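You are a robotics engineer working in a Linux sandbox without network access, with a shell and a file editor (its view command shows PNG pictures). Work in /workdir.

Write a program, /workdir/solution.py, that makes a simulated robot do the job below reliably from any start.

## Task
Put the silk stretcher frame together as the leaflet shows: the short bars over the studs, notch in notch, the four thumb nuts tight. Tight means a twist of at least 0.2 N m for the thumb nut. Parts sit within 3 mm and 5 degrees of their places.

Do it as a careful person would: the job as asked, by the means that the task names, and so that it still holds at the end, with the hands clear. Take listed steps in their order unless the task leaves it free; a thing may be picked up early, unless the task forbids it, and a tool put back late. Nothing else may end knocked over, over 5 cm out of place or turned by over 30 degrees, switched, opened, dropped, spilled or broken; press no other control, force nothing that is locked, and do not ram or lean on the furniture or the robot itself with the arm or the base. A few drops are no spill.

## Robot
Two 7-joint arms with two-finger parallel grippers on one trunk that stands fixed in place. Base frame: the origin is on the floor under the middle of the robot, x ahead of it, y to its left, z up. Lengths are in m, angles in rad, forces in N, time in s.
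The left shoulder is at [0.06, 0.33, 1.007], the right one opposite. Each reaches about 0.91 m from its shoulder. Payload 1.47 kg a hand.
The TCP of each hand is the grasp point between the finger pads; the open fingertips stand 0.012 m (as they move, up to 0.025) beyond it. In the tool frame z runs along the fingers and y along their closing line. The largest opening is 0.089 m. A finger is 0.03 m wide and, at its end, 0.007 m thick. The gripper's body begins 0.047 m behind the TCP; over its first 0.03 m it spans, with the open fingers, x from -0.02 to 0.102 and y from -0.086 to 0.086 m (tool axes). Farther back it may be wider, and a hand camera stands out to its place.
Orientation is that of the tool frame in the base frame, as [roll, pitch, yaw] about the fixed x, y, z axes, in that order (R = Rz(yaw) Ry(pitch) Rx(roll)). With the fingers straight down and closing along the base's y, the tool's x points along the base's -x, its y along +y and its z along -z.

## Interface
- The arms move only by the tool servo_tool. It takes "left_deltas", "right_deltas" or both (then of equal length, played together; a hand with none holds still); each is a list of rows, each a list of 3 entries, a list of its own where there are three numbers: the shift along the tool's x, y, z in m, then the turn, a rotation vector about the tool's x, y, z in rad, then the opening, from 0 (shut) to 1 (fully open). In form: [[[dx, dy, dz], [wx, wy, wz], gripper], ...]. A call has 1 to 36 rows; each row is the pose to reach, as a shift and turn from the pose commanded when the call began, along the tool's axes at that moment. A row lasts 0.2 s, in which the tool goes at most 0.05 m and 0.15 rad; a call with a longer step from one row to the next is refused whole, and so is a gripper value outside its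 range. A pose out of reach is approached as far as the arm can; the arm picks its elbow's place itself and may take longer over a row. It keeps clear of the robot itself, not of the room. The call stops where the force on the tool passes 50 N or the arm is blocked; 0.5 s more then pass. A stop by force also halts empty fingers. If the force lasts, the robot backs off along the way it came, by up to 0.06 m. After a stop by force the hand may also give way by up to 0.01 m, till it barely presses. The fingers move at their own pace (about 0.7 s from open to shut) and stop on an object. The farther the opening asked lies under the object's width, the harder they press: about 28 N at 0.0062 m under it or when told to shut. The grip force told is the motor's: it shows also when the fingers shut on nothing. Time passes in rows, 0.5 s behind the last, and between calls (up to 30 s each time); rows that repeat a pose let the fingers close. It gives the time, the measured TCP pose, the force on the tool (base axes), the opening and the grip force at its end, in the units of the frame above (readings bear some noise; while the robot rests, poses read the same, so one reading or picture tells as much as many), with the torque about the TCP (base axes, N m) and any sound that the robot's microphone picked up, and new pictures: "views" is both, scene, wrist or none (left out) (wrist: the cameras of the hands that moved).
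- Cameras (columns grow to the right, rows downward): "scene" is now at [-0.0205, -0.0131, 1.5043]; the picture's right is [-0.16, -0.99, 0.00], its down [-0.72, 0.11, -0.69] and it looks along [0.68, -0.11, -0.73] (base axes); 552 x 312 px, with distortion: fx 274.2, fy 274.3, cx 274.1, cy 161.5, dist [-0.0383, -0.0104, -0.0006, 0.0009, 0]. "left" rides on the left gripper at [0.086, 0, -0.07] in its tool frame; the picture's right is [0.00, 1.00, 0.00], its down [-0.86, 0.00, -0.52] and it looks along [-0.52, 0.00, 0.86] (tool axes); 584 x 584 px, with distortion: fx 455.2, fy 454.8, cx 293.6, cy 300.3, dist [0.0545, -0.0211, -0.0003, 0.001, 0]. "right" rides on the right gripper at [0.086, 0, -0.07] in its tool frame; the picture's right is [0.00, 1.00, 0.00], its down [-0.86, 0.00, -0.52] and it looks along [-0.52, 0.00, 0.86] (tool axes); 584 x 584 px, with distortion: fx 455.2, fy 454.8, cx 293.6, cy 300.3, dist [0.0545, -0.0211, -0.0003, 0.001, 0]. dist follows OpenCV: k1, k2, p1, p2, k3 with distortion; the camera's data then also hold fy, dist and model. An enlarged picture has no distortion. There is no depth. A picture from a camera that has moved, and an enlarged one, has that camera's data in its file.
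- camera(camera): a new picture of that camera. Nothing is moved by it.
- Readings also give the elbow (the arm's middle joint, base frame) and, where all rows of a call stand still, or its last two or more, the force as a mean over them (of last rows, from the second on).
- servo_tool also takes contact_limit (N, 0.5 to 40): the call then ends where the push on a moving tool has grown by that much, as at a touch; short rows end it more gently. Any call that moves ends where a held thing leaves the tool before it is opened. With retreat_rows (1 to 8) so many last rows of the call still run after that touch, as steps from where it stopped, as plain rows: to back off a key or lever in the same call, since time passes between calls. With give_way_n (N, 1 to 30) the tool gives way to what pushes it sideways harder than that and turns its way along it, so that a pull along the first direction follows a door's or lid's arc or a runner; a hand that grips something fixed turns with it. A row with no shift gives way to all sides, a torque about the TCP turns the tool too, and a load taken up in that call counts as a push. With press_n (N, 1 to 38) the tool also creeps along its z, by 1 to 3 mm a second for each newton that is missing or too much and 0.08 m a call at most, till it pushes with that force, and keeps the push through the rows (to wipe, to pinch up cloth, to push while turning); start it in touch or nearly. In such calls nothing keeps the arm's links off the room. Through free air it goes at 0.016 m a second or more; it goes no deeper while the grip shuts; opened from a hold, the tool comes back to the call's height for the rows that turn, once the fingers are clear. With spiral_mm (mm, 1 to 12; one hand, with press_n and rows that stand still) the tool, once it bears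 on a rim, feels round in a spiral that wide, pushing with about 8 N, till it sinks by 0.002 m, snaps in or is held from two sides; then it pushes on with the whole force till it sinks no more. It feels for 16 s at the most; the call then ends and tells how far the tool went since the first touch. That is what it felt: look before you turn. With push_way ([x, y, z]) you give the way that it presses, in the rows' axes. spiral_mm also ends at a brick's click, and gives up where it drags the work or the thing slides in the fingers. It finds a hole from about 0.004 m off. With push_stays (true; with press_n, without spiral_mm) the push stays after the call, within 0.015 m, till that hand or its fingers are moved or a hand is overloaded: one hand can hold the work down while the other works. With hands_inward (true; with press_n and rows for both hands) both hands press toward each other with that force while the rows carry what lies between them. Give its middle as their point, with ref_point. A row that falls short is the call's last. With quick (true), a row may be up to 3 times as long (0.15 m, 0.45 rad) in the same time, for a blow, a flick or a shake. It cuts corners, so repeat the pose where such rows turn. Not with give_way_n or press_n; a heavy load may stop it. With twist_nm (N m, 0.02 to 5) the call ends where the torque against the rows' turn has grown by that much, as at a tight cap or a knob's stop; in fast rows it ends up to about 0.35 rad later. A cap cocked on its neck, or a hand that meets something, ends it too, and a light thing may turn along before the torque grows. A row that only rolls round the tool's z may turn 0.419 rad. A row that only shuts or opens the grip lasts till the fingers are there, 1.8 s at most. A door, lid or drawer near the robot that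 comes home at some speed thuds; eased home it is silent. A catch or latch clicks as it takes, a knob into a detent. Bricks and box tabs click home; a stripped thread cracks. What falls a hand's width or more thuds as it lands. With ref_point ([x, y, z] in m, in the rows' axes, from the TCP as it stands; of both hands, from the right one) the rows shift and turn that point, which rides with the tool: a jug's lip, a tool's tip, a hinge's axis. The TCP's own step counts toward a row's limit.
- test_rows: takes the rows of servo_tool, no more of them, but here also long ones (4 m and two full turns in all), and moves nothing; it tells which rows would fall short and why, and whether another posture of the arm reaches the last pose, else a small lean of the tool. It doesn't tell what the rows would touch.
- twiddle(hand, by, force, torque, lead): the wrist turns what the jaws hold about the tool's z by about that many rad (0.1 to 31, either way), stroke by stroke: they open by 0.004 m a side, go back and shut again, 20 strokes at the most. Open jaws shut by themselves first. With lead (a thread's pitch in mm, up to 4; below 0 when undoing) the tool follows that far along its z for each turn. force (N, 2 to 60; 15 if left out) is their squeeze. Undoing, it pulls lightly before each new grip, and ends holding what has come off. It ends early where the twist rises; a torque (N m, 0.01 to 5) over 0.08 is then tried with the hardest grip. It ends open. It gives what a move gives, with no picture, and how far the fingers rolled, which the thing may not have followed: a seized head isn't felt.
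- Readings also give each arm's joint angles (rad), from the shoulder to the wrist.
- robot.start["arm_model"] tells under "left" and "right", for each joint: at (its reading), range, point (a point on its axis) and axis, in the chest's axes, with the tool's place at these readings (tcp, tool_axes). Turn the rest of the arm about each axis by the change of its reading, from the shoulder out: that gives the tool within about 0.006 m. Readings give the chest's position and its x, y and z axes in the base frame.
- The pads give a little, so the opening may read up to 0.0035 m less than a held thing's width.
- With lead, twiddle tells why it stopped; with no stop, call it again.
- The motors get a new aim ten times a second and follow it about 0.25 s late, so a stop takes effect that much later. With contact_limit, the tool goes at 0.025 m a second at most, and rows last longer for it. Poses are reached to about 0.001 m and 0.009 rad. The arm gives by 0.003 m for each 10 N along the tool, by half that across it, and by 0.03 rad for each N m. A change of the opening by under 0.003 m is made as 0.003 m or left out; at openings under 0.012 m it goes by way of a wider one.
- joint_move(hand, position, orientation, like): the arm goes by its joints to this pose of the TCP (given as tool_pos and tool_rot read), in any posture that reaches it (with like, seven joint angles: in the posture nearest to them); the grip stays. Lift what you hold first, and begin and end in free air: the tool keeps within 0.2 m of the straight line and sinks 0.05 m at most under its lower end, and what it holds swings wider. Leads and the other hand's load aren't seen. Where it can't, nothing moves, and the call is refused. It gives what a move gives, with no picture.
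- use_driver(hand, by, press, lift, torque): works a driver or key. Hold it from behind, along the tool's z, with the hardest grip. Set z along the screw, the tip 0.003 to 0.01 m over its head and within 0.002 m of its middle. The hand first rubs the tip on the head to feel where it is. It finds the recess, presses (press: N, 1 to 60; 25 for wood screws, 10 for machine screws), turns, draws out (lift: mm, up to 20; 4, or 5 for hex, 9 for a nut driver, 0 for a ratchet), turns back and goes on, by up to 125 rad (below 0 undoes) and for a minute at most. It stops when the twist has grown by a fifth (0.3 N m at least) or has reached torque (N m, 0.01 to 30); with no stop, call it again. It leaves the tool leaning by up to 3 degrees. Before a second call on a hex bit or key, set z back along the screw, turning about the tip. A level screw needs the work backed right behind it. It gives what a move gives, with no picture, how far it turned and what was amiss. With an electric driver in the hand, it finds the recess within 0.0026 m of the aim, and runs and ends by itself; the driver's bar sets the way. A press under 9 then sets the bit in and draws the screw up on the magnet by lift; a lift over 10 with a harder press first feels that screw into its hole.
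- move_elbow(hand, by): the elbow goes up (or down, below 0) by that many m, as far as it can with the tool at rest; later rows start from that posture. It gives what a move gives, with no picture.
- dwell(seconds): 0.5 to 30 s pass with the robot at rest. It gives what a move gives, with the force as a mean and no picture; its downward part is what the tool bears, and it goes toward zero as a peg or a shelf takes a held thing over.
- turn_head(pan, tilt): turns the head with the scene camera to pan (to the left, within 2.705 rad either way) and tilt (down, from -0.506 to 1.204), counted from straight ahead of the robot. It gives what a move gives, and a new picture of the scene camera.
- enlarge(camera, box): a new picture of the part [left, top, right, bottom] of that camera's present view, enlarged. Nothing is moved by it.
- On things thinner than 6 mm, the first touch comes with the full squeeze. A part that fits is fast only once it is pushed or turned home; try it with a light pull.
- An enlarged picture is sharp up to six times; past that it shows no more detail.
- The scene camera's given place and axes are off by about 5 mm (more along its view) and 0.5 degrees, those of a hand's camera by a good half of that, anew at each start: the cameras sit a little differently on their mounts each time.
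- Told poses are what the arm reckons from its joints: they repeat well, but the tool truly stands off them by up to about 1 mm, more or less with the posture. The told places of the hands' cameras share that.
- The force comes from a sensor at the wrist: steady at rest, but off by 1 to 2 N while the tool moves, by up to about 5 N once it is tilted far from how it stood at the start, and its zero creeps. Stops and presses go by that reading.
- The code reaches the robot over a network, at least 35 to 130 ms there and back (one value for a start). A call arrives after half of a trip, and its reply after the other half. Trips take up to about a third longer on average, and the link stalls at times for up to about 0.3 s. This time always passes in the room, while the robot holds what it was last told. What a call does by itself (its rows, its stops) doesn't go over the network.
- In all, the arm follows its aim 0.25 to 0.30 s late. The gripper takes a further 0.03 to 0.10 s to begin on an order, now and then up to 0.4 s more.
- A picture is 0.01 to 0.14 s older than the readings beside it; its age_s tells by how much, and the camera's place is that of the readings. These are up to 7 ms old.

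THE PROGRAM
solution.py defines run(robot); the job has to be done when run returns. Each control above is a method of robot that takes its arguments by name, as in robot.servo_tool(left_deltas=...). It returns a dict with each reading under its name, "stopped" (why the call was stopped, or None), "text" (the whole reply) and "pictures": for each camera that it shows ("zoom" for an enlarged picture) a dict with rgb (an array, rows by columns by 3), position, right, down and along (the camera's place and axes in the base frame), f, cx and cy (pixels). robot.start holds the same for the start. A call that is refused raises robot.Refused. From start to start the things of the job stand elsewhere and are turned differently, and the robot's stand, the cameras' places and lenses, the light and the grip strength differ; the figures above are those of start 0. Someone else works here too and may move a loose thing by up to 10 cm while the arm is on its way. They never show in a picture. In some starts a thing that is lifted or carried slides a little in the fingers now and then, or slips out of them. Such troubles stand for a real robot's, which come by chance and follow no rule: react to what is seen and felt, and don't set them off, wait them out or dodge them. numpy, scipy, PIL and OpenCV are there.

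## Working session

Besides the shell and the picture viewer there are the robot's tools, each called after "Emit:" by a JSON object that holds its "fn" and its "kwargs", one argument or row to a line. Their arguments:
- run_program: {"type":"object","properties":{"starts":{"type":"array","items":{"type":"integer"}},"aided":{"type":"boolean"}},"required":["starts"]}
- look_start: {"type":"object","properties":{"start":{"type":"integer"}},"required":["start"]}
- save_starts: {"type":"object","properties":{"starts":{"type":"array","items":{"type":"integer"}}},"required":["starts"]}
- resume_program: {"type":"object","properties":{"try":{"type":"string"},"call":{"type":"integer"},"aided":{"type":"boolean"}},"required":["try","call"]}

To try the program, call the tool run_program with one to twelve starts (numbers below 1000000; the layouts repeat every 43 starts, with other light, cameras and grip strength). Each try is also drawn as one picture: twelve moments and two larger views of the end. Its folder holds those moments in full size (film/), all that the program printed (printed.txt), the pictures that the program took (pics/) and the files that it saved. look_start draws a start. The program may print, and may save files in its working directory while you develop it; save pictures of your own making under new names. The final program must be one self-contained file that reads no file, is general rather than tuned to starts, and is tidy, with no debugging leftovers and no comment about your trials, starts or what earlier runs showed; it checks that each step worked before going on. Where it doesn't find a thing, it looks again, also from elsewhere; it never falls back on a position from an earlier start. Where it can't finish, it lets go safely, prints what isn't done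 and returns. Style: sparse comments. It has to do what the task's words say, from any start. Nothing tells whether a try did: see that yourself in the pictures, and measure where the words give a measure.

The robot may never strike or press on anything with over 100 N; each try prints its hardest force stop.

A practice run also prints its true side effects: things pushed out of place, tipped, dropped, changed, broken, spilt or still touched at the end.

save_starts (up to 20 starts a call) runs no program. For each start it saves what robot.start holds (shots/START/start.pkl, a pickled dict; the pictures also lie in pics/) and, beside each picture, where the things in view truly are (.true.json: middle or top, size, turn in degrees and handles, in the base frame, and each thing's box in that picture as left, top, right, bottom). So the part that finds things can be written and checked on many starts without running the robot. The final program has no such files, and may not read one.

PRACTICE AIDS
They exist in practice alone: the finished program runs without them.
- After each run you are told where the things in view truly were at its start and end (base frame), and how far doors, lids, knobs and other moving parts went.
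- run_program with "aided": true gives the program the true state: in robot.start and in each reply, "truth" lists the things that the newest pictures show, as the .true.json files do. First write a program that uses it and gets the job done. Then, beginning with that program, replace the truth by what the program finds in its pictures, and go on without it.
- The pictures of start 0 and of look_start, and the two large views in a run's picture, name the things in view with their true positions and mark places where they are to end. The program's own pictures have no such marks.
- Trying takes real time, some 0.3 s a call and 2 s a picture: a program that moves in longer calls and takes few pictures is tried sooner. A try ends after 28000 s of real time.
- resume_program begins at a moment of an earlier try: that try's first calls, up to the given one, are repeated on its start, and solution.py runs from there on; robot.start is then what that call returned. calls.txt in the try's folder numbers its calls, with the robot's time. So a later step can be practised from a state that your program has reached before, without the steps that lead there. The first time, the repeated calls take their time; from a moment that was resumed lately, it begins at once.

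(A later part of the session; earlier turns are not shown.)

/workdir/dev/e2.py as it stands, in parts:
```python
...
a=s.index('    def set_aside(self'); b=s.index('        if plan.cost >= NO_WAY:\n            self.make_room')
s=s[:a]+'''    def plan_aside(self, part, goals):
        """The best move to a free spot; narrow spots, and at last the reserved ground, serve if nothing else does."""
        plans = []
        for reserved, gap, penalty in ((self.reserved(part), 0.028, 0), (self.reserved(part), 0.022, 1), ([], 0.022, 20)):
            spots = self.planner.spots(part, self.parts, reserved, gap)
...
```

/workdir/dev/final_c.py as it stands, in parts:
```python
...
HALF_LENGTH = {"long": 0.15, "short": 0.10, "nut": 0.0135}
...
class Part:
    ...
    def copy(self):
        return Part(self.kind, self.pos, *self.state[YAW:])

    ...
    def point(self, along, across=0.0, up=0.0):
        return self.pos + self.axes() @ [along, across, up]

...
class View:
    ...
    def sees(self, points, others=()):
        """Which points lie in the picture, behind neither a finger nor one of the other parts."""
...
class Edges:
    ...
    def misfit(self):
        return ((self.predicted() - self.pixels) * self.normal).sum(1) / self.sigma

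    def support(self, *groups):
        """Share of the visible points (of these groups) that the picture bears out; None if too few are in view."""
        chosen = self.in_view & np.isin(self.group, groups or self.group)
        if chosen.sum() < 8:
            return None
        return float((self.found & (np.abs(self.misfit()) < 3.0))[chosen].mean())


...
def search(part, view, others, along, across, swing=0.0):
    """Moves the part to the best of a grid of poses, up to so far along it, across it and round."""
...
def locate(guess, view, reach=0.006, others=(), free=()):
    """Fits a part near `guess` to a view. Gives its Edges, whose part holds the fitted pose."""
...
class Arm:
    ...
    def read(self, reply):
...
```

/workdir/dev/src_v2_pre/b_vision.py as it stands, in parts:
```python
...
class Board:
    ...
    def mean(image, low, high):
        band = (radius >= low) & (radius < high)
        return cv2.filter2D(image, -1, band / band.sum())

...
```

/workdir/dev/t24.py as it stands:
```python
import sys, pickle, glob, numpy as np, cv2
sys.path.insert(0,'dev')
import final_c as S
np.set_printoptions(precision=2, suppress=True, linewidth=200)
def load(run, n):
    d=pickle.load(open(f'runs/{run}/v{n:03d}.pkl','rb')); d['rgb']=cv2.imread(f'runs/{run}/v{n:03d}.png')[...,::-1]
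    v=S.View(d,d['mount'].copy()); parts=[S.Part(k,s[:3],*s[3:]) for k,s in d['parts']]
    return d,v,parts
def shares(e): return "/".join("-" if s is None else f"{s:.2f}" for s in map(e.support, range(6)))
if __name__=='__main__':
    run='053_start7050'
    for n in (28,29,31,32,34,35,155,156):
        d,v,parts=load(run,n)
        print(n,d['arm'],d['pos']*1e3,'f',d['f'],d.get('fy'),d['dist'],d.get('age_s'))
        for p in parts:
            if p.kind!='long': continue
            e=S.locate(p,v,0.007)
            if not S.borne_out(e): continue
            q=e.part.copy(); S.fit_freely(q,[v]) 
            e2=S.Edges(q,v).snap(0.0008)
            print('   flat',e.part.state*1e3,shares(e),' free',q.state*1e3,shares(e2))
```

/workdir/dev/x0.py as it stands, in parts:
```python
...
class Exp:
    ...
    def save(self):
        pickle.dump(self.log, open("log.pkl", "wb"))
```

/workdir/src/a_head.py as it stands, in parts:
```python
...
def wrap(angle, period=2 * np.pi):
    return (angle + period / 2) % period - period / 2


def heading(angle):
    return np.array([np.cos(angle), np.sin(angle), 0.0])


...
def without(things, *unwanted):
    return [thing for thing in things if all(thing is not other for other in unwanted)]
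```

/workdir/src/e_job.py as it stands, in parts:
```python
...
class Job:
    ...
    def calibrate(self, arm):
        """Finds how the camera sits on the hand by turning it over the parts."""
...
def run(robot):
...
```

```bash
cd /workdir; cat > dev/t25.py <<'E'
import sys, glob, re, os, numpy as np
sys.path.insert(0,'dev')
from t24 import *
from multiprocessing import Pool
def rack(a,b):
    sq=a.yaw+S.wrap(b.yaw-a.yaw,np.pi)/2+np.pi/2
    d=a.pos-b.pos
    return S.wrap(np.arctan2(d[1],d[0])-sq,np.pi)*130, abs(d@S.heading(sq))*1e3, S.wrap(b.yaw-a.yaw,np.pi)*1e3
def one(run):
    L=open(f'runs/{run}/notes.txt').read().splitlines(); out=[]; last=None
    for l in L:
        m=re.search(r'pic v(\d+)',l)
        if m: last=int(m[1])
        if ' racking ' in l or (' pair ' in l and float(l.split()[-1])<4):
            d,v,parts=load(run,last)
            longs=[p for p in parts if p.kind=='long']
            fl=[S.locate(p,v,0.007,S.without(parts,p)) for p in longs]
            fr=[S.locate(p,v,0.007,S.without(parts,p),(S.Z,S.PITCH)) for p in longs]
            f=lambda es: '%5.2f %6.2f %5.1f min %.2f'%(*rack(*[e.part for e in es]),min(s for e in es for s in map(e.support,range(4)) if s is not None))
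            out.append(f"{run[4:]} {l.split()[2][:4]} {d['arm'][0]} flat {f(fl)} | free {f(fr)} z {np.array([e.part.pos[2] for e in fr])*1e3} p {np.array([e.part.pitch for e in fr])*1e3}")
    return out if '053' in run[:3] else [out[0]]+out[-2:]
runs=[os.path.basename(r) for r in sorted(glob.glob('runs/051_*')+glob.glob('runs/053_*'))]
with Pool(4) as p:
    for o in p.map(one,runs): print('\n'.join(o[:14]))
E
python dev/t25.py
```

```text
start5035 pair r flat  0.92 129.07   1.0 min 1.00 | free  1.03 129.33  -0.3 min 1.00 z [-0.41 -0.74] p [-1.37 -3.39]
start5035 rack r flat -0.29 130.28  -1.7 min 1.00 | free  0.21 130.40  -5.8 min 1.00 z [-0.28 -0.17] p [ -4.54 -11.09]
start5035 rack r flat  0.67 130.36   3.5 min 1.00 | free  3.85 130.46   4.7 min 0.96 z [-0.24 -0.3 ] p [ 27.8  -15.91]
start5056 pair l flat  0.74 130.05   1.9 min 1.00 | free  0.61 130.27   1.3 min 1.00 z [-0.55 -0.44] p [-2.74 -0.08]
start5056 rack l flat -0.45 129.73   0.9 min 0.95 | free -1.14 129.96  -1.5 min 1.00 z [-0.51 -0.39] p [-10.46   0.11]
start5056 rack l flat  0.63 130.39   1.7 min 1.00 | free  0.70 130.58   3.3 min 1.00 z [-0.38 -0.38] p [ 3.73 -2.74]
start6023 pair r flat  0.17 130.43   5.3 min 1.00 | free  0.23 130.70   3.8 min 1.00 z [-0.78 -0.4 ] p [-3.67 -2.56]
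start6023 rack r flat  1.80 130.09   3.4 min 1.00 | free  0.23 130.27   2.9 min 1.00 z [-0.74 -0.08] p [-14.37   8.85]
start6023 rack r flat  1.75 130.07   3.5 min 1.00 | free  1.76 130.23  -1.3 min 1.00 z [-0.72 -0.07] p [-10.88  -8.84]
start6028 pair r flat -0.37 129.36   1.6 min 1.00 | free -0.39 129.48   1.1 min 1.00 z [-0.37 -0.17] p [1.1 0.7]
start6028 rack r flat -0.04 130.56  -4.5 min 1.00 | free -0.10 130.71  -9.4 min 0.96 z [-0.34 -0.35] p [11.09  9.73]
start6028 rack r flat -0.38 130.10   2.3 min 1.00 | free -0.20 130.14  -0.9 min 1.00 z [-0.05 -0.12] p [5.31 7.73]
start6029 pair l flat  0.51 129.42  -0.4 min 1.00 | free  0.50 129.59   0.1 min 1.00 z [-0.45 -0.39] p [0.72 1.1 ]
start6029 rack l flat  0.03 129.75  -2.7 min 0.71 | free  0.63 130.13   0.0 min 1.00 z [-0.88 -0.73] p [8.23 4.11]
start6029 rack l flat  0.99 130.42  -1.8 min 1.00 | free  2.26 130.60   4.5 min 1.00 z [-0.31 -0.45] p [20.72  4.16]
start6030 pair r flat  0.44 129.57  -2.0 min 1.00 | free  0.50 129.73  -0.5 min 1.00 z [-0.6 -0.1] p [-3.28 -2.52]
start6030 rack r flat -0.84 129.70  -4.8 min 1.00 | free -1.23 129.88  -3.3 min 1.00 z [-0.63 -0.06] p [-0.9  -5.48]
start6030 rack r flat  0.26 129.57  -0.2 min 1.00 | free  1.22 129.70   2.1 min 1.00 z [-0.54  0.05] p [-10.25   2.69]
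start6032 pair l flat -0.34 129.62   3.8 min 1.00 | free -0.37 129.72   3.9 min 1.00 z [-0.21 -0.23] p [ 0.02 -0.55]
start6032 rack l flat  0.11 130.54   2.8 min 1.00 | free  0.48 130.80   0.6 min 1.00 z [-0.55 -0.47] p [2.08 6.24]
start6032 rack l flat -0.16 129.96  -3.6 min 1.00 | free  3.63 130.09   2.5 min 0.96 z [-0.47 -0.19] p [-40.17  11.77]
start6034 pair r flat -0.54 130.31  -0.1 min 0.97 | free -0.45 130.47  -0.5 min 1.00 z [-0.4  -0.33] p [ 0.2  -1.31]
start6034 rack r flat -0.71 130.16   0.4 min 1.00 | free -1.13 130.48  -0.2 min 1.00 z [-0.76 -0.56] p [-6.59  2.73]
start6034 rack r flat  0.82 129.98   4.6 min 1.00 | free  0.62 130.24   6.3 min 1.00 z [-0.69 -0.45] p [3.73 3.09]
start6037 pair r flat  0.33 129.91  -1.5 min 1.00 | free  0.42 130.17  -0.3 min 1.00 z [-0.43 -0.66] p [3.42 1.58]
start6037 rack r flat -1.09 129.54  -2.6 min 1.00 | free -1.39 129.83  -4.6 min 1.00 z [-0.48 -0.7 ] p [-6.72 -1.12]
start6037 rack r flat -0.51 129.78   3.3 min 0.96 | free -1.41 130.14  10.1 min 1.00 z [-0.63 -0.83] p [ 6.53 20.1 ]
start6040 pair r flat -0.46 130.15  -3.2 min 1.00 | free -0.37 130.45  -2.7 min 1.00 z [-0.61 -0.74] p [1.86 0.84]
start6040 rack r flat -0.02 129.94   6.2 min 0.95 | free  0.81 130.28   7.0 min 1.00 z [-0.72 -0.64] p [10.37 -5.56]
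start6040 rack r flat  0.24 129.72   1.2 min 1.00 | free -0.17 129.89   5.4 min 1.00 z [-0.41 -0.3 ] p [ 5.76 10.78]
start6054 pair r flat -0.68 129.84   3.9 min 1.00 | free -0.64 130.18   3.0 min 1.00 z [-0.89 -0.51] p [2.16 1.66]
start6054 rack r flat -0.99 129.87  -0.7 min 0.43 | free -1.23 130.33  -5.1 min 1.00 z [-1.03 -0.79] p [ 7.62 10.13]
start6054 rack r flat -0.54 130.85   2.1 min 1.00 | free -2.44 131.09  -3.0 min 1.00 z [-0.47 -0.46] p [22.7  -2.46]
start6061 pair r flat -0.27 129.43  -3.3 min 0.97 | free -0.25 129.71  -1.6 min 1.00 z [-0.7  -0.55] p [-3.03 -3.42]
start6061 rack r flat -0.17 129.57  -6.8 min 1.00 | free  0.52 129.84  -6.2 min 1.00 z [-0.5  -0.58] p [-6.92  3.13]
start6061 rack r flat  0.16 129.58   2.3 min 1.00 | free  0.58 129.73   0.0 min 1.00 z [-0.27 -0.31] p [1.64 7.51]
start7050 pair l flat -0.20 129.06   3.4 min 0.30 | free -1.85 130.00  -1.0 min 1.00 z [-2.41 -1.93] p [-8.16 -7.16]
start7050 pair l flat -3.82 128.31   4.4 min 0.30 | free -4.15 129.26   0.8 min 1.00 z [-2.42 -1.79] p [ 7.36 -6.13]
start7050 pair l flat -2.50 128.74   4.1 min 0.30 | free -2.84 129.72   0.9 min 1.00 z [-2.5  -1.92] p [ 9.78 -5.61]
start7050 pair l flat -5.68 128.30   4.4 min 0.30 | free -4.68 128.98   1.5 min 1.00 z [-1.93 -1.41] p [ 9.53 -6.29]
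start7050 pair l flat -2.39 128.09   3.3 min 0.30 | free -2.87 128.92  -0.6 min 1.00 z [-2.13 -1.61] p [ 8.52 -5.26]
start7050 pair l flat -5.05 128.25   7.1 min 0.30 | free -3.31 129.23   4.4 min 1.00 z [-2.44 -1.85] p [ 6.69 -6.38]
start7050 pair l flat -5.11 128.28   6.0 min 0.30 | free -3.50 129.20   3.5 min 0.97 z [-2.4  -1.86] p [ 8.16 -5.59]
start7050 pair l flat -4.22 129.45  -5.8 min 0.30 | free -2.87 130.32  -2.8 min 0.97 z [-1.7  -2.33] p [-5.33  8.57]
start7050 pair l flat -2.56 128.84  -1.1 min 0.30 | free -2.99 129.56   2.7 min 1.00 z [-1.36 -2.  ] p [-5.39  8.49]
start7050 pair l flat -3.34 128.77  -3.0 min 0.30 | free -3.82 129.58   1.6 min 0.97 z [-1.53 -2.17] p [-6.24  8.81]
start7050 pair l flat -2.42 128.11  -3.1 min 0.30 | free -2.72 128.90   0.7 min 1.00 z [-1.53 -2.1 ] p [-6.21  7.55]
start7050 pair l flat -2.21 128.21  -7.1 min 0.30 | free -2.50 128.98  -2.9 min 0.97 z [-1.51 -2.02] p [-5.94  8.69]
start7050 pair l flat -3.30 128.32  -6.0 min 0.30 | free -3.78 129.16  -2.0 min 0.97 z [-1.65 -2.2 ] p [-4.79  9.62]
start7050 pair l flat -3.24 128.88  -4.5 min 0.30 | free -3.63 129.70  -0.6 min 1.00 z [-1.64 -2.17] p [-6.11  7.83]
```

```bash
cd /workdir; cat > dev/t26.py <<'E'
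import sys, numpy as np
sys.path.insert(0,'dev')
from t24 import *
run='053_start7050'
def cal(ns, start, reps=1, parts=None):
    L=[load(run,n) for n in ns]
    mount=start.copy()
    for d,v,p in L: v.mount=mount
    parts=parts or L[-1][2]
    for r in range(reps):
        m=S.calibrate(parts,[v for d,v,p in L])
        print(ns,r,mount*1e3,len(m),'support %.2f'%np.mean([e.support() for e in m]),'rms %.2f'%np.sqrt(np.mean(np.minimum(np.concatenate([e.misfit()[e.found] for e in m])**2,9))))
    return mount,m,L
z=np.r_[np.zeros(6),0.9]
mount,m,L=cal([10,11,12,13,14],z,4)
for d,v,p in L: print(d['pos']*1e3,round(d['yaw'],2),[(e.part.kind[0],shares(e)) for e in m if e.view is v])
cal([5,6,7,8,9],z,3)
# overhead and close view of the same, unmoved bars
for pair in ([28,29],[31,32],[34,35]): cal(pair,mount,2,[p for p in load(run,pair[-1])[2]])
E
python dev/t26.py; python - <<'E'
from PIL import Image
M=Image.new('RGB',(584*3,584*2))
for i,n in enumerate([10,11,12,13,14,28]):
    M.paste(Image.open(f'/workdir/runs/053_start7050/v{n:03d}.png'),((i%3)*584,(i//3)*584))
M.resize((1314,876)).save('/workdir/dev/m.png')
E
```

```text
[10, 11, 12, 13, 14] 0 [  1.99  -2.36   0.49   1.89   0.58   3.5  900.51] 23 support 0.99 rms 1.08
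[10, 11, 12, 13, 14] 1 [  2.01  -2.28   0.53   2.13   0.49   3.47 900.57] 23 support 0.98 rms 1.14
[10, 11, 12, 13, 14] 2 [  2.    -2.29   0.53   2.11   0.55   3.4  900.56] 23 support 0.98 rms 1.09
[10, 11, 12, 13, 14] 3 [  2.    -2.28   0.53   2.14   0.54   3.4  900.56] 23 support 0.98 rms 1.08
[419.65 -20.89 120.13] 0.17 [('s', '1.00/0.77/1.00/-/1.00/-'), ('l', '1.00/1.00/1.00/-/1.00/-'), ('l', '1.00/1.00/1.00/-/0.95/-'), ('n', '1.00/1.00/-/-/-/-'), ('n', '0.96/1.00/-/-/-/-')]
[419.91 -19.54 120.23] 1.57 [('s', '1.00/1.00/0.50/0.50/1.00/-'), ('s', '1.00/1.00/1.00/-/1.00/-'), ('l', '1.00/1.00/1.00/-/1.00/-'), ('n', '1.00/1.00/-/-/-/-'), ('n', '0.90/1.00/-/-/-/-')]
[420.01 -20.28 120.07] 2.37 [('s', '0.95/1.00/1.00/-/1.00/-'), ('l', '1.00/1.00/1.00/-/1.00/-'), ('l', '1.00/1.00/1.00/-/1.00/-'), ('n', '1.00/1.00/-/-/-/-'), ('n', '1.00/1.00/-/-/-/-')]
[419.91 -20.4  119.86] 3.17 [('s', '1.00/1.00/1.00/-/1.00/-'), ('l', '1.00/1.00/1.00/-/0.79/-'), ('n', '1.00/1.00/-/-/-/-'), ('n', '0.96/1.00/-/-/-/-')]
[420.23 -20.14 119.76] 4.57 [('s', '1.00/1.00/1.00/-/1.00/1.00'), ('l', '1.00/1.00/1.00/1.00/1.00/1.00'), ('n', '1.00/1.00/-/-/-/-'), ('n', '1.00/1.00/-/-/-/-')]
[5, 6, 7, 8, 9] 0 [ -1.88   1.66  -1.12  -2.09  -1.79   3.46 899.72] 21 support 0.96 rms 1.18
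[5, 6, 7, 8, 9] 1 [ -1.89   1.66  -1.13  -2.07  -1.78   3.5  899.72] 21 support 0.95 rms 1.20
[5, 6, 7, 8, 9] 2 [ -1.89   1.66  -1.13  -2.08  -1.77   3.48 899.73] 21 support 0.96 rms 1.18
[28, 29] 0 [  4.09  -2.78   0.7   -4.04 -10.33  21.99 898.19] 5 support 0.96 rms 0.84
[28, 29] 1 [  4.12  -2.77   0.68  -4.05 -10.43  22.11 898.21] 5 support 0.96 rms 0.84
[31, 32] 0 [  1.74  -3.34   0.01  -4.06  -1.37 -17.3  898.83] 4 support 0.99 rms 0.74
[31, 32] 1 [  4.25  -2.83   0.77  -4.62 -11.18  24.27 898.17] 5 support 0.95 rms 0.82
[34, 35] 0 [  1.92  -3.38   0.04  -4.06  -1.8  -12.12 898.71] 4 support 0.99 rms 0.77
[34, 35] 1 [  4.02  -2.97   0.65  -4.6  -10.    20.62 898.17] 5 support 0.96 rms 0.84
```

View /workdir/dev/m.png

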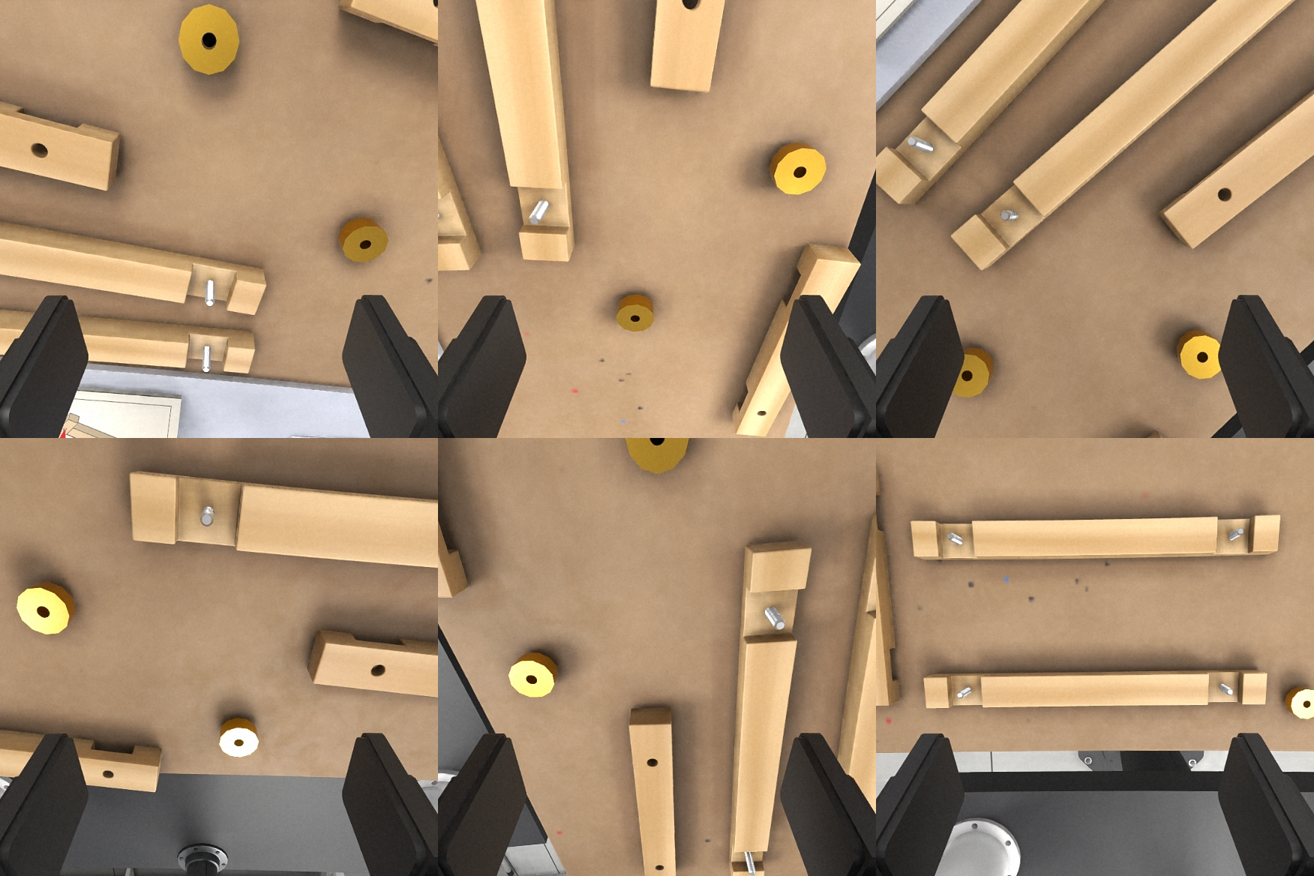

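```bash
cd /workdir; sed -i 's/(S.Z,S.PITCH))/(S.Z,))/; s/ p {np.array(\[e.part.pitch for e in fr\])\*1e3}//' dev/t25.py; sed -i "s#glob.glob('runs/051_\*')#glob.glob('runs/047_*')+glob.glob('runs/051_*')#" dev/t25.py; python dev/t25.py > dev/t25.out; grep 7050 dev/t25.out; grep -v 7050 dev/t25.out | awk '{d=$5-$12; if (d<0) d=-d; if (d>0.25 || $9<0.9 || $16<0.9) print}'; grep -vc 7050 dev/t25.out
```

```text
start7050 pair l flat -0.20 129.06   3.4 min 0.30 | free -1.80 129.99   2.8 min 1.00 z [-2.38 -1.91]
start7050 pair l flat -3.82 128.31   4.4 min 0.30 | free -4.09 129.26   4.0 min 1.00 z [-2.43 -1.75]
start7050 pair l flat -2.50 128.74   4.1 min 0.30 | free -2.59 129.72   4.8 min 1.00 z [-2.48 -1.9 ]
start7050 pair l flat -5.68 128.30   4.4 min 0.30 | free -4.48 128.98   5.6 min 1.00 z [-1.94 -1.38]
start7050 pair l flat -2.39 128.09   3.3 min 0.30 | free -2.68 128.92   2.7 min 1.00 z [-2.11 -1.59]
start7050 pair l flat -5.05 128.25   7.1 min 0.30 | free -3.29 129.23   7.6 min 1.00 z [-2.44 -1.82]
start7050 pair l flat -5.11 128.28   6.0 min 0.30 | free -3.34 129.20   6.9 min 1.00 z [-2.42 -1.85]
start7050 pair l flat -4.22 129.45  -5.8 min 0.30 | free -2.69 130.32  -6.2 min 1.00 z [-1.68 -2.32]
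start7050 pair l flat -2.56 128.84  -1.1 min 0.30 | free -2.83 129.56  -0.7 min 1.00 z [-1.33 -1.99]
start7050 pair l flat -3.34 128.77  -3.0 min 0.30 | free -3.70 129.58  -2.1 min 1.00 z [-1.5 -2.2]
start7050 pair l flat -2.42 128.11  -3.1 min 0.30 | free -2.68 128.89  -2.6 min 1.00 z [-1.51 -2.08]
start7050 pair l flat -2.21 128.21  -7.1 min 0.30 | free -2.35 128.98  -6.5 min 1.00 z [-1.48 -2.02]
start7050 pair l flat -3.30 128.32  -6.0 min 0.30 | free -3.53 129.16  -5.4 min 1.00 z [-1.62 -2.22]
start7050 pair l flat -3.24 128.88  -4.5 min 0.30 | free -3.57 129.71  -4.0 min 1.00 z [-1.61 -2.19]
start4042 rack l flat -0.68 129.45   2.9 min 1.00 | free -2.70 128.74   2.6 min 0.73 z [ 3.67 -0.29]
start4042 rack l flat  0.34 129.68  -0.8 min 1.00 | free  0.06 129.65  -0.8 min 1.00 z [ 0.59 -0.35]
start4045 pair r flat -1.41 129.92   0.7 min 0.89 | free -1.21 130.31   0.8 min 0.97 z [-0.93 -0.65]
start4045 rack r flat -0.13 130.30   1.8 min 0.95 | free -0.88 130.25   1.7 min 0.95 z [-0.77  1.04]
start4045 rack r flat  0.18 130.01   7.3 min 0.45 | free -0.59 130.06   7.3 min 0.91 z [-1.01  0.9 ]
start4048 pair l flat -0.55 130.26  -4.1 min 0.81 | free -0.33 130.58  -4.3 min 1.00 z [-0.67 -0.67]
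start4048 rack l flat -0.33 130.13   0.0 min 0.95 | free -0.92 130.52   0.0 min 0.95 z [-0.78 -0.69]
start4054 rack l flat -0.70 130.57  -5.1 min 0.43 | free -0.72 131.08  -5.2 min 1.00 z [-1.06 -0.88]
start4054 rack l flat -0.25 129.84   1.4 min 0.45 | free  0.09 130.30   1.0 min 1.00 z [-1.   -0.87]
start4056 rack r flat -0.22 131.21   2.3 min 1.00 | free -0.89 130.84   2.2 min 1.00 z [1.28 0.18]
start4075 rack l flat  0.31 130.02  -1.9 min 0.55 | free -0.52 130.52  -2.0 min 0.95 z [-1.19 -0.86]
start4075 rack l flat  0.32 129.94   5.9 min 0.55 | free  1.02 130.40   5.7 min 1.00 z [-1.25 -0.69]
start4076 rack r flat -0.59 129.87   0.8 min 0.48 | free  0.01 130.13   0.9 min 0.95 z [ 0.3  -1.14]
start4076 rack r flat  0.49 129.56  -4.1 min 0.82 | free  0.79 129.81  -4.2 min 1.00 z [ 0.07 -0.9 ]
start4078 rack l flat -0.99 129.72  -0.9 min 1.00 | free -1.52 129.51  -0.7 min 0.89 z [ 1.14 -0.31]
start4080 rack r flat -0.64 130.75   1.1 min 0.89 | free -0.76 130.95   1.1 min 0.83 z [-0.56 -0.16]
start4080 rack r flat  0.25 130.30   2.6 min 0.89 | free  0.52 130.59   2.6 min 0.94 z [-0.72 -0.34]
start4083 pair r flat  0.37 129.96  -0.7 min 0.84 | free  0.21 130.32  -0.5 min 1.00 z [-0.74 -0.81]
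start4083 rack r flat -0.84 129.85  -3.9 min 1.00 | free -2.68 129.23  -3.8 min 0.67 z [-0.57  3.95]
start6029 rack l flat  0.03 129.75  -2.7 min 0.71 | free  0.32 130.16  -2.8 min 1.00 z [-0.95 -0.76]
start6040 rack r flat -0.02 129.94   6.2 min 0.95 | free -0.28 130.30   6.2 min 1.00 z [-0.85 -0.63]
start6054 rack r flat -0.99 129.87  -0.7 min 0.43 | free -1.42 130.33  -0.6 min 1.00 z [-1.03 -0.78]
72
```

```bash
cd /workdir; cat dev/ed.py; grep -n "def inspect" -A9 src/e_job.py; grep -n "def close_on" -A36 src/e_job.py; grep -n "def lay_long_bars" -A26 src/e_job.py
cat > dev/t27.py <<'E'
import sys, glob, re, os, numpy as np
sys.path.insert(0,'dev')
from t24 import *
from multiprocessing import Pool
def rack(a,b):
    sq=a.yaw+S.wrap(b.yaw-a.yaw,np.pi)/2+np.pi/2
    d=a.pos-b.pos
    return S.wrap(np.arctan2(d[1],d[0])-sq,np.pi)*130, abs(d@S.heading(sq))*1e3, S.wrap(b.yaw-a.yaw,np.pi)*1e3
def one(run):
    L=open(f'runs/{run}/notes.txt').read().splitlines(); out=[]; last=None
    for l in L:
        m=re.search(r'pic v(\d+)',l)
        if m: last=int(m[1])
        if ' racking ' in l or (' pair ' in l and float(l.split()[-1])<4):
            d,v,parts=load(run,last)
            longs=[p for p in parts if p.kind=='long']
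            bars=longs+[p for p in parts if p.kind=='short' and 'racking' in l]
            fl=[S.locate(p,v,0.007,S.without(parts,p)) for p in longs]
            f=lambda es: '%5.2f %6.2f %5.1f min %.2f'%(*rack(*[e.part for e in es]),min(s for e in es for s in map(e.support,range(4)) if s is not None))
            a=f(fl)
            fz=[S.locate(p,v,0.007,S.without(parts,p),(S.Z,)) for p in bars]
            zs=np.array([e.part.pos[2] for e in fz]); ok=all(map(S.borne_out,fz))
            v.mount=np.r_[v.mount[:6],v.mount[6]+np.median(zs)]
            fr=[S.locate(p,v,0.007,S.without(parts,p)) for p in bars]
            out.append(f"{run[9:]} {l.split()[2][:4]} {d['arm'][0]} flat {a} | free {f(fr[:2])} {ok and all(map(S.borne_out,fr))} z {zs*1e3}")
    return out
runs=[os.path.basename(r) for r in sorted(glob.glob('runs/047_*')+glob.glob('runs/051_*')+glob.glob('runs/053_*'))]
with Pool(4) as p:
    for o in p.map(one,runs): print('\n'.join(o[:8]))
E
python dev/t27.py > dev/t27.out; awk '{d=$5-$12; if (d<0) d=-d; if (d>0.25 || $9<0.9 || $16<0.9 || $17!="True") print}' dev/t27.out; awk '$2=="rack"{n++; a+=$6; b+=$13; c+=$9; e+=$16} END{print n, "spacing flat", a/n, "levelled", b/n, "share", c/n, e/n}' dev/t27.out
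```

```text
def sub(path,old,new):
    s=open(path).read(); assert s.count(old)==1,(path,old,s.count(old)); open(path,'w').write(s.replace(old,new))
H,V,A,P,J,Z=('src/a_head.py','src/b_vision.py','src/c_arm.py','src/d_plan.py','src/e_job.py','src/z_dev.py')
def cut(path,a,b,new):
    s=open(path).read(); i=s.index(a); j=s.index(b,i); open(path,'w').write(s[:i]+new+s[j:])
255:    def inspect(self, arm, bars):
256-        """Measures these bars from above the site."""
257-        arm.opening = FULL_OPENING
258-        self.travel(arm, *self.site.viewpoint)
259-        view = arm.look()
260-        for bar in bars:
261-            bar.state[:] = self.expect(bar, view).state
262-        return view
263-
264-    # Taking and putting
266:    def close_on(self, arm, part, stance, shift=0.0, lean=0.0):
267-        yaw = stance.yaw
268-        arm.opening = LOOK_OPENING
269-        self.travel(arm, [*grip_point(part, yaw, shift, lean)[:2], max(TRAVEL, part.heights()[1] + 0.045)], yaw, lean)
270-        part.state[:] = self.expect(part, arm.look()).state
271-        if part.kind != "nut":
272-            yaw += wrap(part.yaw - yaw, np.pi)
273-        pos = grip_point(part, yaw, shift, lean)
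274-        yaw = arm.unwound(pos, yaw)
275-        arm.opening = 2 * (HALF_WIDTH + np.clip(stance.space - 0.003, 0.0025, 0.007))
276-        arm.go((pos + 0.03 * UP, yaw, lean), step=0.012)
277-        if arm.lower((pos, yaw, lean), step=0.004) > 0.003:
278-            raise Setback(f"the fingers met something beside a {NAME[part.kind]}")
279-        arm.set_opening(0.0)
280-        note("closed", arm.name, part.kind, f"w {arm.width * 1e3:.1f}", arm.reply[arm.name + "_grip_force"], (arm.pos - pos) * 1e3, arm.joints)  # DEV
281-        if part.kind in BARS and is_askew(part):
282-            part.put(part.middle, part.yaw, part.pitch, np.copysign(np.pi / 2, part.roll) * (arm.width < 0.022))
283-        if not (0.016 if part.roll else 0.022) < arm.width < 0.031:
284-            raise Setback(f"the fingers did not close on the {NAME[part.kind]}")
285-
286-    def take(self, plan):
287-        note("take", plan.arm.name, plan.part.kind, plan.part.pos * 1e3, "->", plan.target.pos * 1e3, f"cost {plan.cost:.1f} shift {plan.shift} lean {plan.lean} space {plan.pick.space:.3f}")  # DEV
288-        arm, part = plan.arm, plan.part
289-        self.handled = part
290-        self.close_on(arm, part, plan.pick, plan.shift, plan.lean)
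291-        arm.hold(part)
292-        if not is_askew(part):
293-            view = arm.look()
294-            part.state[:] = self.expect(part, view, 0.004, (Z, PITCH) if part.kind in BARS and part.is_perched() else ()).state
295-            arm.hold(part)
296-            # The part is not lifted yet, so any further height or tilt that a free fit finds is the fit's own error.
297-            error = locate(part, view, 0.0, (), (Z, PITCH)).part.state - part.state
298-            arm.fit_error = np.r_[error[:3] @ arm.axes, error[PITCH]]
299-
300-    def lift(self, arm):
301-        """A part that lies near an edge is brought in from it before it goes up."""
302-        height, shift = max(TRAVEL, arm.pos[2] + 0.047), self.planner.way_in(arm, self.parts)
472:    def lay_long_bars(self):
473-        """Lays the long bars side by side, as far apart as the holes of the short bars."""
474-        for attempt in range(9):
475-            bars = self.of("long")
476-            laid = [bar for bar in bars if self.mounted("short") or self.site.has_in_lane(bar)]
477-            if laid:
478-                options = [self.planner.delivery(without(bars, bar), [self.partner_of(bar)], self.parts) for bar in laid]
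479-                plan = min(filter(None, options), key=lambda plan: plan.cost, default=None)
480-                plan = plan or self.plan_delivery(without(bars, laid[0]), [self.partner_of(laid[0])])
481-                self.inspect(plan.arm, laid)
482-                plan = plan._replace(target=self.partner_of(without(bars, plan.part)[0]))
483-                note("pair", f"{misplacement(plan.part, plan.target) * 1e3:.2f}")  # DEV
484-                if len(laid) == 2 and misplacement(plan.part, plan.target) < 0.0009 + 0.0001 * attempt:
485-                    return
486-            else:
487-                plan = self.plan_delivery(bars, self.site.lanes)
488-            arm = plan.arm
489-            self.take(plan)
490-            if plan.part not in laid:
491-                self.carry(arm, plan.target, plan.place.yaw)
492-                self.put_down(arm, plan.target)
493-            if laid:
494-                self.slide_to(arm, plan.target)
495-            self.let_go(arm)
496-        raise Setback("the long bars do not come to lie parallel")
497-
498-    def slide_to(self, arm, target):
4042 rack l flat  0.95 129.85   5.9 min 0.95 | free  0.36 129.10   3.0 min 0.45 True z [ 0.16 -0.16  2.5   1.82]
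4042 rack l flat -0.68 129.45   2.9 min 1.00 | free -3.32 128.28   2.4 min 0.36 True z [ 3.67 -0.29  2.94  1.67]
4042 rack l flat  0.34 129.68  -0.8 min 1.00 | free -0.90 129.16  -0.2 min 0.45 True z [ 0.59 -0.35  2.79  1.56]
4045 pair r flat -1.41 129.92   0.7 min 0.89 | free -1.19 130.28   0.8 min 0.95 True z [-0.93 -0.65]
4045 pair l flat -1.36 129.93  -2.3 min 0.45 | free -1.26 130.32  -2.7 min 0.97 True z [-0.85 -0.77]
4045 rack r flat -2.61 130.44   1.5 min 0.75 | free -2.52 129.92   1.4 min 0.41 True z [-0.79  3.    1.7   0.38]
4045 rack r flat -0.13 130.30   1.8 min 0.95 | free -0.01 130.00   1.8 min 0.41 True z [-0.77  1.04  1.61  0.14]
4045 rack r flat  0.18 130.01   7.3 min 0.45 | free  0.33 129.76   7.3 min 0.45 True z [-1.01  0.9   1.26  0.05]
4048 pair l flat -0.55 130.26  -4.1 min 0.81 | free -0.33 130.58  -4.3 min 1.00 True z [-0.67 -0.67]
4048 pair l flat -0.77 130.14  -4.3 min 0.68 | free -0.34 130.64  -4.4 min 1.00 True z [-0.9  -0.98]
4048 rack l flat -0.02 130.63   0.4 min 0.95 | free  1.12 130.09   2.1 min 0.43 True z [-0.77  0.3   1.17  1.17]
4048 rack l flat -0.33 130.13   0.0 min 0.95 | free -0.17 130.07  -0.1 min 0.64 True z [-0.78 -0.69  1.35  0.91]
4054 pair l flat  0.16 129.93   2.8 min 0.68 | free  0.27 130.31   3.0 min 1.00 True z [-0.93 -0.67]
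4054 rack l flat -0.70 130.57  -5.1 min 0.43 | free -0.89 130.28  -5.3 min 0.40 True z [-1.06 -0.88  1.59  1.77]
4054 rack l flat -0.25 129.84   1.4 min 0.45 | free -0.54 129.48  -3.1 min 0.45 True z [-1.   -0.87  2.    2.45]
4056 rack r flat  1.03 131.33   1.5 min 1.00 | free  0.54 130.65   1.8 min 0.62 True z [ 3.75  0.23 -0.93  2.14]
4056 rack r flat -0.22 131.21   2.3 min 1.00 | free -0.67 130.86   2.2 min 1.00 True z [ 1.28  0.18 -2.14  2.02]
4056 rack r flat -1.28 130.16   4.1 min 0.96 | free -1.92 129.77   4.3 min 1.00 True z [-0.27  0.18  1.36  2.25]
4075 pair r flat -0.11 129.75  -0.6 min 0.89 | free  0.02 129.96  -0.5 min 0.95 True z [-0.59 -0.26]
4075 rack l flat  0.51 129.83  -4.3 min 0.37 | free  0.96 129.95  -4.5 min 0.95 True z [-1.16 -0.8   0.25  1.78]
4075 rack l flat  0.31 130.02  -1.9 min 0.55 | free -0.08 130.15  -2.0 min 0.52 True z [-1.19 -0.86  0.33  1.97]
4075 rack l flat  0.32 129.94   5.9 min 0.55 | free  0.45 129.99   5.8 min 0.52 True z [-1.25 -0.69  0.46  1.48]
4076 pair r flat  0.79 129.93   4.4 min 0.70 | free  0.89 130.41   4.6 min 0.95 True z [-0.86 -1.14]
4076 pair r flat  0.79 130.04   4.1 min 0.74 | free  0.89 130.44   4.5 min 0.95 True z [-0.76 -0.93]
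4076 pair r flat  0.83 130.07   3.8 min 0.70 | free  0.88 130.49   4.1 min 0.95 True z [-0.82 -0.93]
4076 pair r flat  1.04 130.07   4.7 min 0.78 | free  0.86 130.46   4.9 min 0.97 True z [-0.7  -0.93]
4076 rack r flat  4.00 130.12  -1.3 min 1.00 | free  3.31 129.01  -0.9 min 0.43 True z [ 5.16 -0.87  2.69  1.81]
4076 rack r flat -0.59 129.87   0.8 min 0.48 | free -0.81 128.68  -0.6 min 0.43 True z [ 0.3  -1.14  2.14  1.69]
4076 rack r flat  0.49 129.56  -4.1 min 0.82 | free  2.18 129.06  -4.9 min 0.45 True z [ 0.07 -0.9   2.79  1.79]
4078 rack l flat  1.32 129.94  -0.1 min 0.95 | free  1.29 129.29   0.4 min 0.40 True z [ 1.03 -0.14  1.65  1.84]
4078 rack l flat -0.99 129.72  -0.9 min 1.00 | free -1.91 129.10  -1.1 min 0.43 True z [ 1.14 -0.31  1.38  1.78]
4078 rack l flat  1.22 130.15  -5.0 min 0.95 | free -0.07 129.87  -5.0 min 0.45 True z [-0.76 -0.38  1.56  1.65]
4079 rack r flat -1.07 129.43   2.9 min 0.95 | free -1.41 129.30   2.9 min 0.95 True z [-0.39 -0.36  1.16  0.89]
4080 rack r flat -0.64 130.75   1.1 min 0.89 | free -0.32 130.49   1.9 min 0.57 True z [-0.56 -0.16  0.9   1.06]
4080 rack r flat  0.25 130.30   2.6 min 0.89 | free -0.01 130.11   3.4 min 0.52 True z [-0.72 -0.34  0.88  0.73]
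4082 rack r flat -4.69 129.73   0.6 min 1.00 | free -5.98 129.16   0.9 min 0.46 True z [-0.57  1.06  1.21  1.64]
4082 rack r flat -0.05 129.63  -0.2 min 0.96 | free  0.60 129.35  -0.2 min 0.43 True z [-0.55 -0.25  1.67  1.4 ]
4082 rack r flat  0.99 129.91   2.9 min 1.00 | free  0.89 129.58   2.9 min 0.52 True z [-0.29 -0.03  1.64  1.33]
4083 pair r flat  0.37 129.96  -0.7 min 0.84 | free  0.21 130.32  -0.5 min 1.00 True z [-0.74 -0.81]
4083 pair r flat  0.07 129.85  -0.7 min 1.00 | free -0.22 130.24  -0.7 min 1.00 True z [-0.8  -0.87]
4083 rack r flat  2.01 130.06  -4.3 min 0.50 | free  2.01 130.06  -4.3 min 0.50 True z [-0.89  1.37  0.9  -3.54]
4083 rack r flat -0.84 129.85  -3.9 min 1.00 | free -1.17 129.76  -4.4 min 0.52 True z [-0.57  3.95  1.19 -2.35]
6023 rack r flat  2.71 129.67   3.8 min 0.96 | free  2.45 129.91   4.2 min 1.00 True z [-1.   -0.28 -0.95  0.08]
6029 rack l flat  0.03 129.75  -2.7 min 0.71 | free  0.31 130.09  -2.9 min 1.00 True z [-0.95 -0.76 -0.98 -0.6 ]
6034 rack r flat  0.82 129.98   4.6 min 1.00 | free  0.52 130.20   2.6 min 1.00 True z [-0.74 -0.45 -0.64 -0.16]
6037 rack r flat  0.62 129.56  -3.2 min 1.00 | free  0.26 129.81  -3.3 min 1.00 True z [-0.61 -0.76 -0.49 -0.15]
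6040 rack r flat -0.02 129.94   6.2 min 0.95 | free -0.35 130.07   6.4 min 1.00 True z [-0.85 -0.63 -0.29 -0.12]
6054 rack r flat -3.17 130.04  -2.4 min 0.45 | free -2.61 130.41  -2.1 min 1.00 True z [-1.16 -0.74 -0.82 -0.64]
6054 rack r flat -0.99 129.87  -0.7 min 0.43 | free -1.42 130.17  -0.6 min 1.00 True z [-1.03 -0.78 -0.49 -0.51]
7050 pair l flat -0.20 129.06   3.4 min 0.30 | free -1.77 129.97   2.7 min 1.00 True z [-2.38 -1.91]
7050 pair l flat -3.82 128.31   4.4 min 0.30 | free -4.01 129.28   3.8 min 1.00 True z [-2.43 -1.75]
7050 pair l flat -2.50 128.74   4.1 min 0.30 | free -2.53 129.69   4.7 min 1.00 True z [-2.48 -1.9 ]
7050 pair l flat -5.68 128.30   4.4 min 0.30 | free -4.44 128.94   5.6 min 1.00 True z [-1.94 -1.38]
7050 pair l flat -2.39 128.09   3.3 min 0.30 | free -2.67 128.92   2.3 min 1.00 True z [-2.11 -1.59]
7050 pair l flat -5.05 128.25   7.1 min 0.30 | free -3.26 129.17   7.1 min 1.00 True z [-2.44 -1.82]
7050 pair l flat -5.11 128.28   6.0 min 0.30 | free -3.29 129.16   7.1 min 1.00 True z [-2.42 -1.85]
7050 pair l flat -4.22 129.45  -5.8 min 0.30 | free -2.62 130.30  -6.3 min 0.97 True z [-1.68 -2.32]
71 spacing flat 130.023 levelled 129.952 share 0.899577 0.800845
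```

```bash
cd /workdir; cmp solution.py dev/final_c.py && echo "solution.py is the tested final"; python - <<'E'
s=open('dev/t27.py').read()
s=s.replace("fz=[S.locate(p,v,0.007,S.without(parts,p),(S.Z,)) for p in bars]",
"whole=[p for p in bars if v.sees(np.array([p.point(w*(S.HALF_LENGTH[p.kind]+0.006),0.0,0.018) for w in (1,-1)])).all()]\n            fz=[S.locate(p,v,0.007,S.without(parts,p),(S.Z,)) for p in whole]")
s=s.replace("np.median(zs)]","(np.median(zs) if len(zs) else 0)]")
open('dev/t27.py','w').write(s)
E
python dev/t27.py > dev/t27.out; awk '{d=$5-$12; if (d<0) d=-d; if (d>0.5 || $16<0.85 || $17!="True") print}' dev/t27.out; awk '$2=="rack"{n++; a+=$6; b+=$13; c+=$9; e+=$16} END{print n, "spacing flat", a/n, "levelled", b/n, "share", c/n, e/n}' dev/t27.out; grep -n "def sees" -B1 -A10 src/b_vision.py; grep -n "0.156" -B3 -A3 src/e_job.py
```

```text
solution.py is the tested final
4048 rack l flat -0.02 130.63   0.4 min 0.95 | free -0.58 130.96   1.3 min 0.95 True z [-0.77]
4048 rack l flat -0.33 130.13   0.0 min 0.95 | free -0.95 130.51   0.3 min 0.95 True z [-0.78]
4075 rack l flat  0.51 129.83  -4.3 min 0.37 | free  1.09 130.30  -3.6 min 0.95 True z [-0.8]
4075 rack l flat  0.31 130.02  -1.9 min 0.55 | free -0.48 130.44  -2.0 min 0.95 True z [-0.86]
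4075 rack l flat  0.32 129.94   5.9 min 0.55 | free  0.89 130.25   5.4 min 0.95 True z [-0.69]
4076 rack r flat  4.00 130.12  -1.3 min 1.00 | free  3.29 130.71  -1.3 min 1.00 True z [-0.87]
4083 rack r flat  2.01 130.06  -4.3 min 0.50 | free  2.90 130.47  -4.2 min 0.89 True z [-0.89]
6054 rack r flat -3.17 130.04  -2.4 min 0.45 | free -2.61 130.41  -2.1 min 1.00 True z [-1.16 -0.74 -0.82 -0.64]
7050 pair l flat -0.20 129.06   3.4 min 0.30 | free -1.77 129.97   2.7 min 1.00 True z [-2.38 -1.91]
7050 pair l flat -5.68 128.30   4.4 min 0.30 | free -4.44 128.94   5.6 min 1.00 True z [-1.94 -1.38]
7050 pair l flat -5.05 128.25   7.1 min 0.30 | free -3.26 129.17   7.1 min 1.00 True z [-2.44 -1.82]
7050 pair l flat -5.11 128.28   6.0 min 0.30 | free -3.29 129.16   7.1 min 1.00 True z [-2.42 -1.85]
7050 pair l flat -4.22 129.45  -5.8 min 0.30 | free -2.62 130.30  -6.3 min 0.97 True z [-1.68 -2.32]
71 spacing flat 130.023 levelled 130.259 share 0.899577 0.977606
134-
135:    def sees(self, points, others=()):
136-        """Which points lie in the picture, behind neither a finger nor one of the other parts."""
137-        seen = sample(self.clear, self.project(points)) > 0.99
138-        for other in others:
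139-            top = other.heights()[1]
140-            for level in (top, top - 0.007, top - 0.014):
141-                seen &= (points[..., 2] > level + 0.003) | (other.distance(self.at_level(points, level)) > 0.002)
142-        return seen
143-
144-    def at_level(self, points, level):
145-        """Where the lines of sight through the points meet this level."""
552-        nuts = self.mounted("nut")
553-        view = self.inspect(arm, self.of("long") + self.mounted("short"))
554-        for bar in self.of("long"):
555:            if not view.sees(np.array([bar.point(way * 0.156, 0.0, HEIGHT["long"]) for way in (1, -1)])).any():
556-                raise Setback("the ends of a long bar are out of sight")
557-        for nut in nuts:
558-            nut.state[[X, Y]] = nearest(self.studs(), nut.pos)[:2]
```

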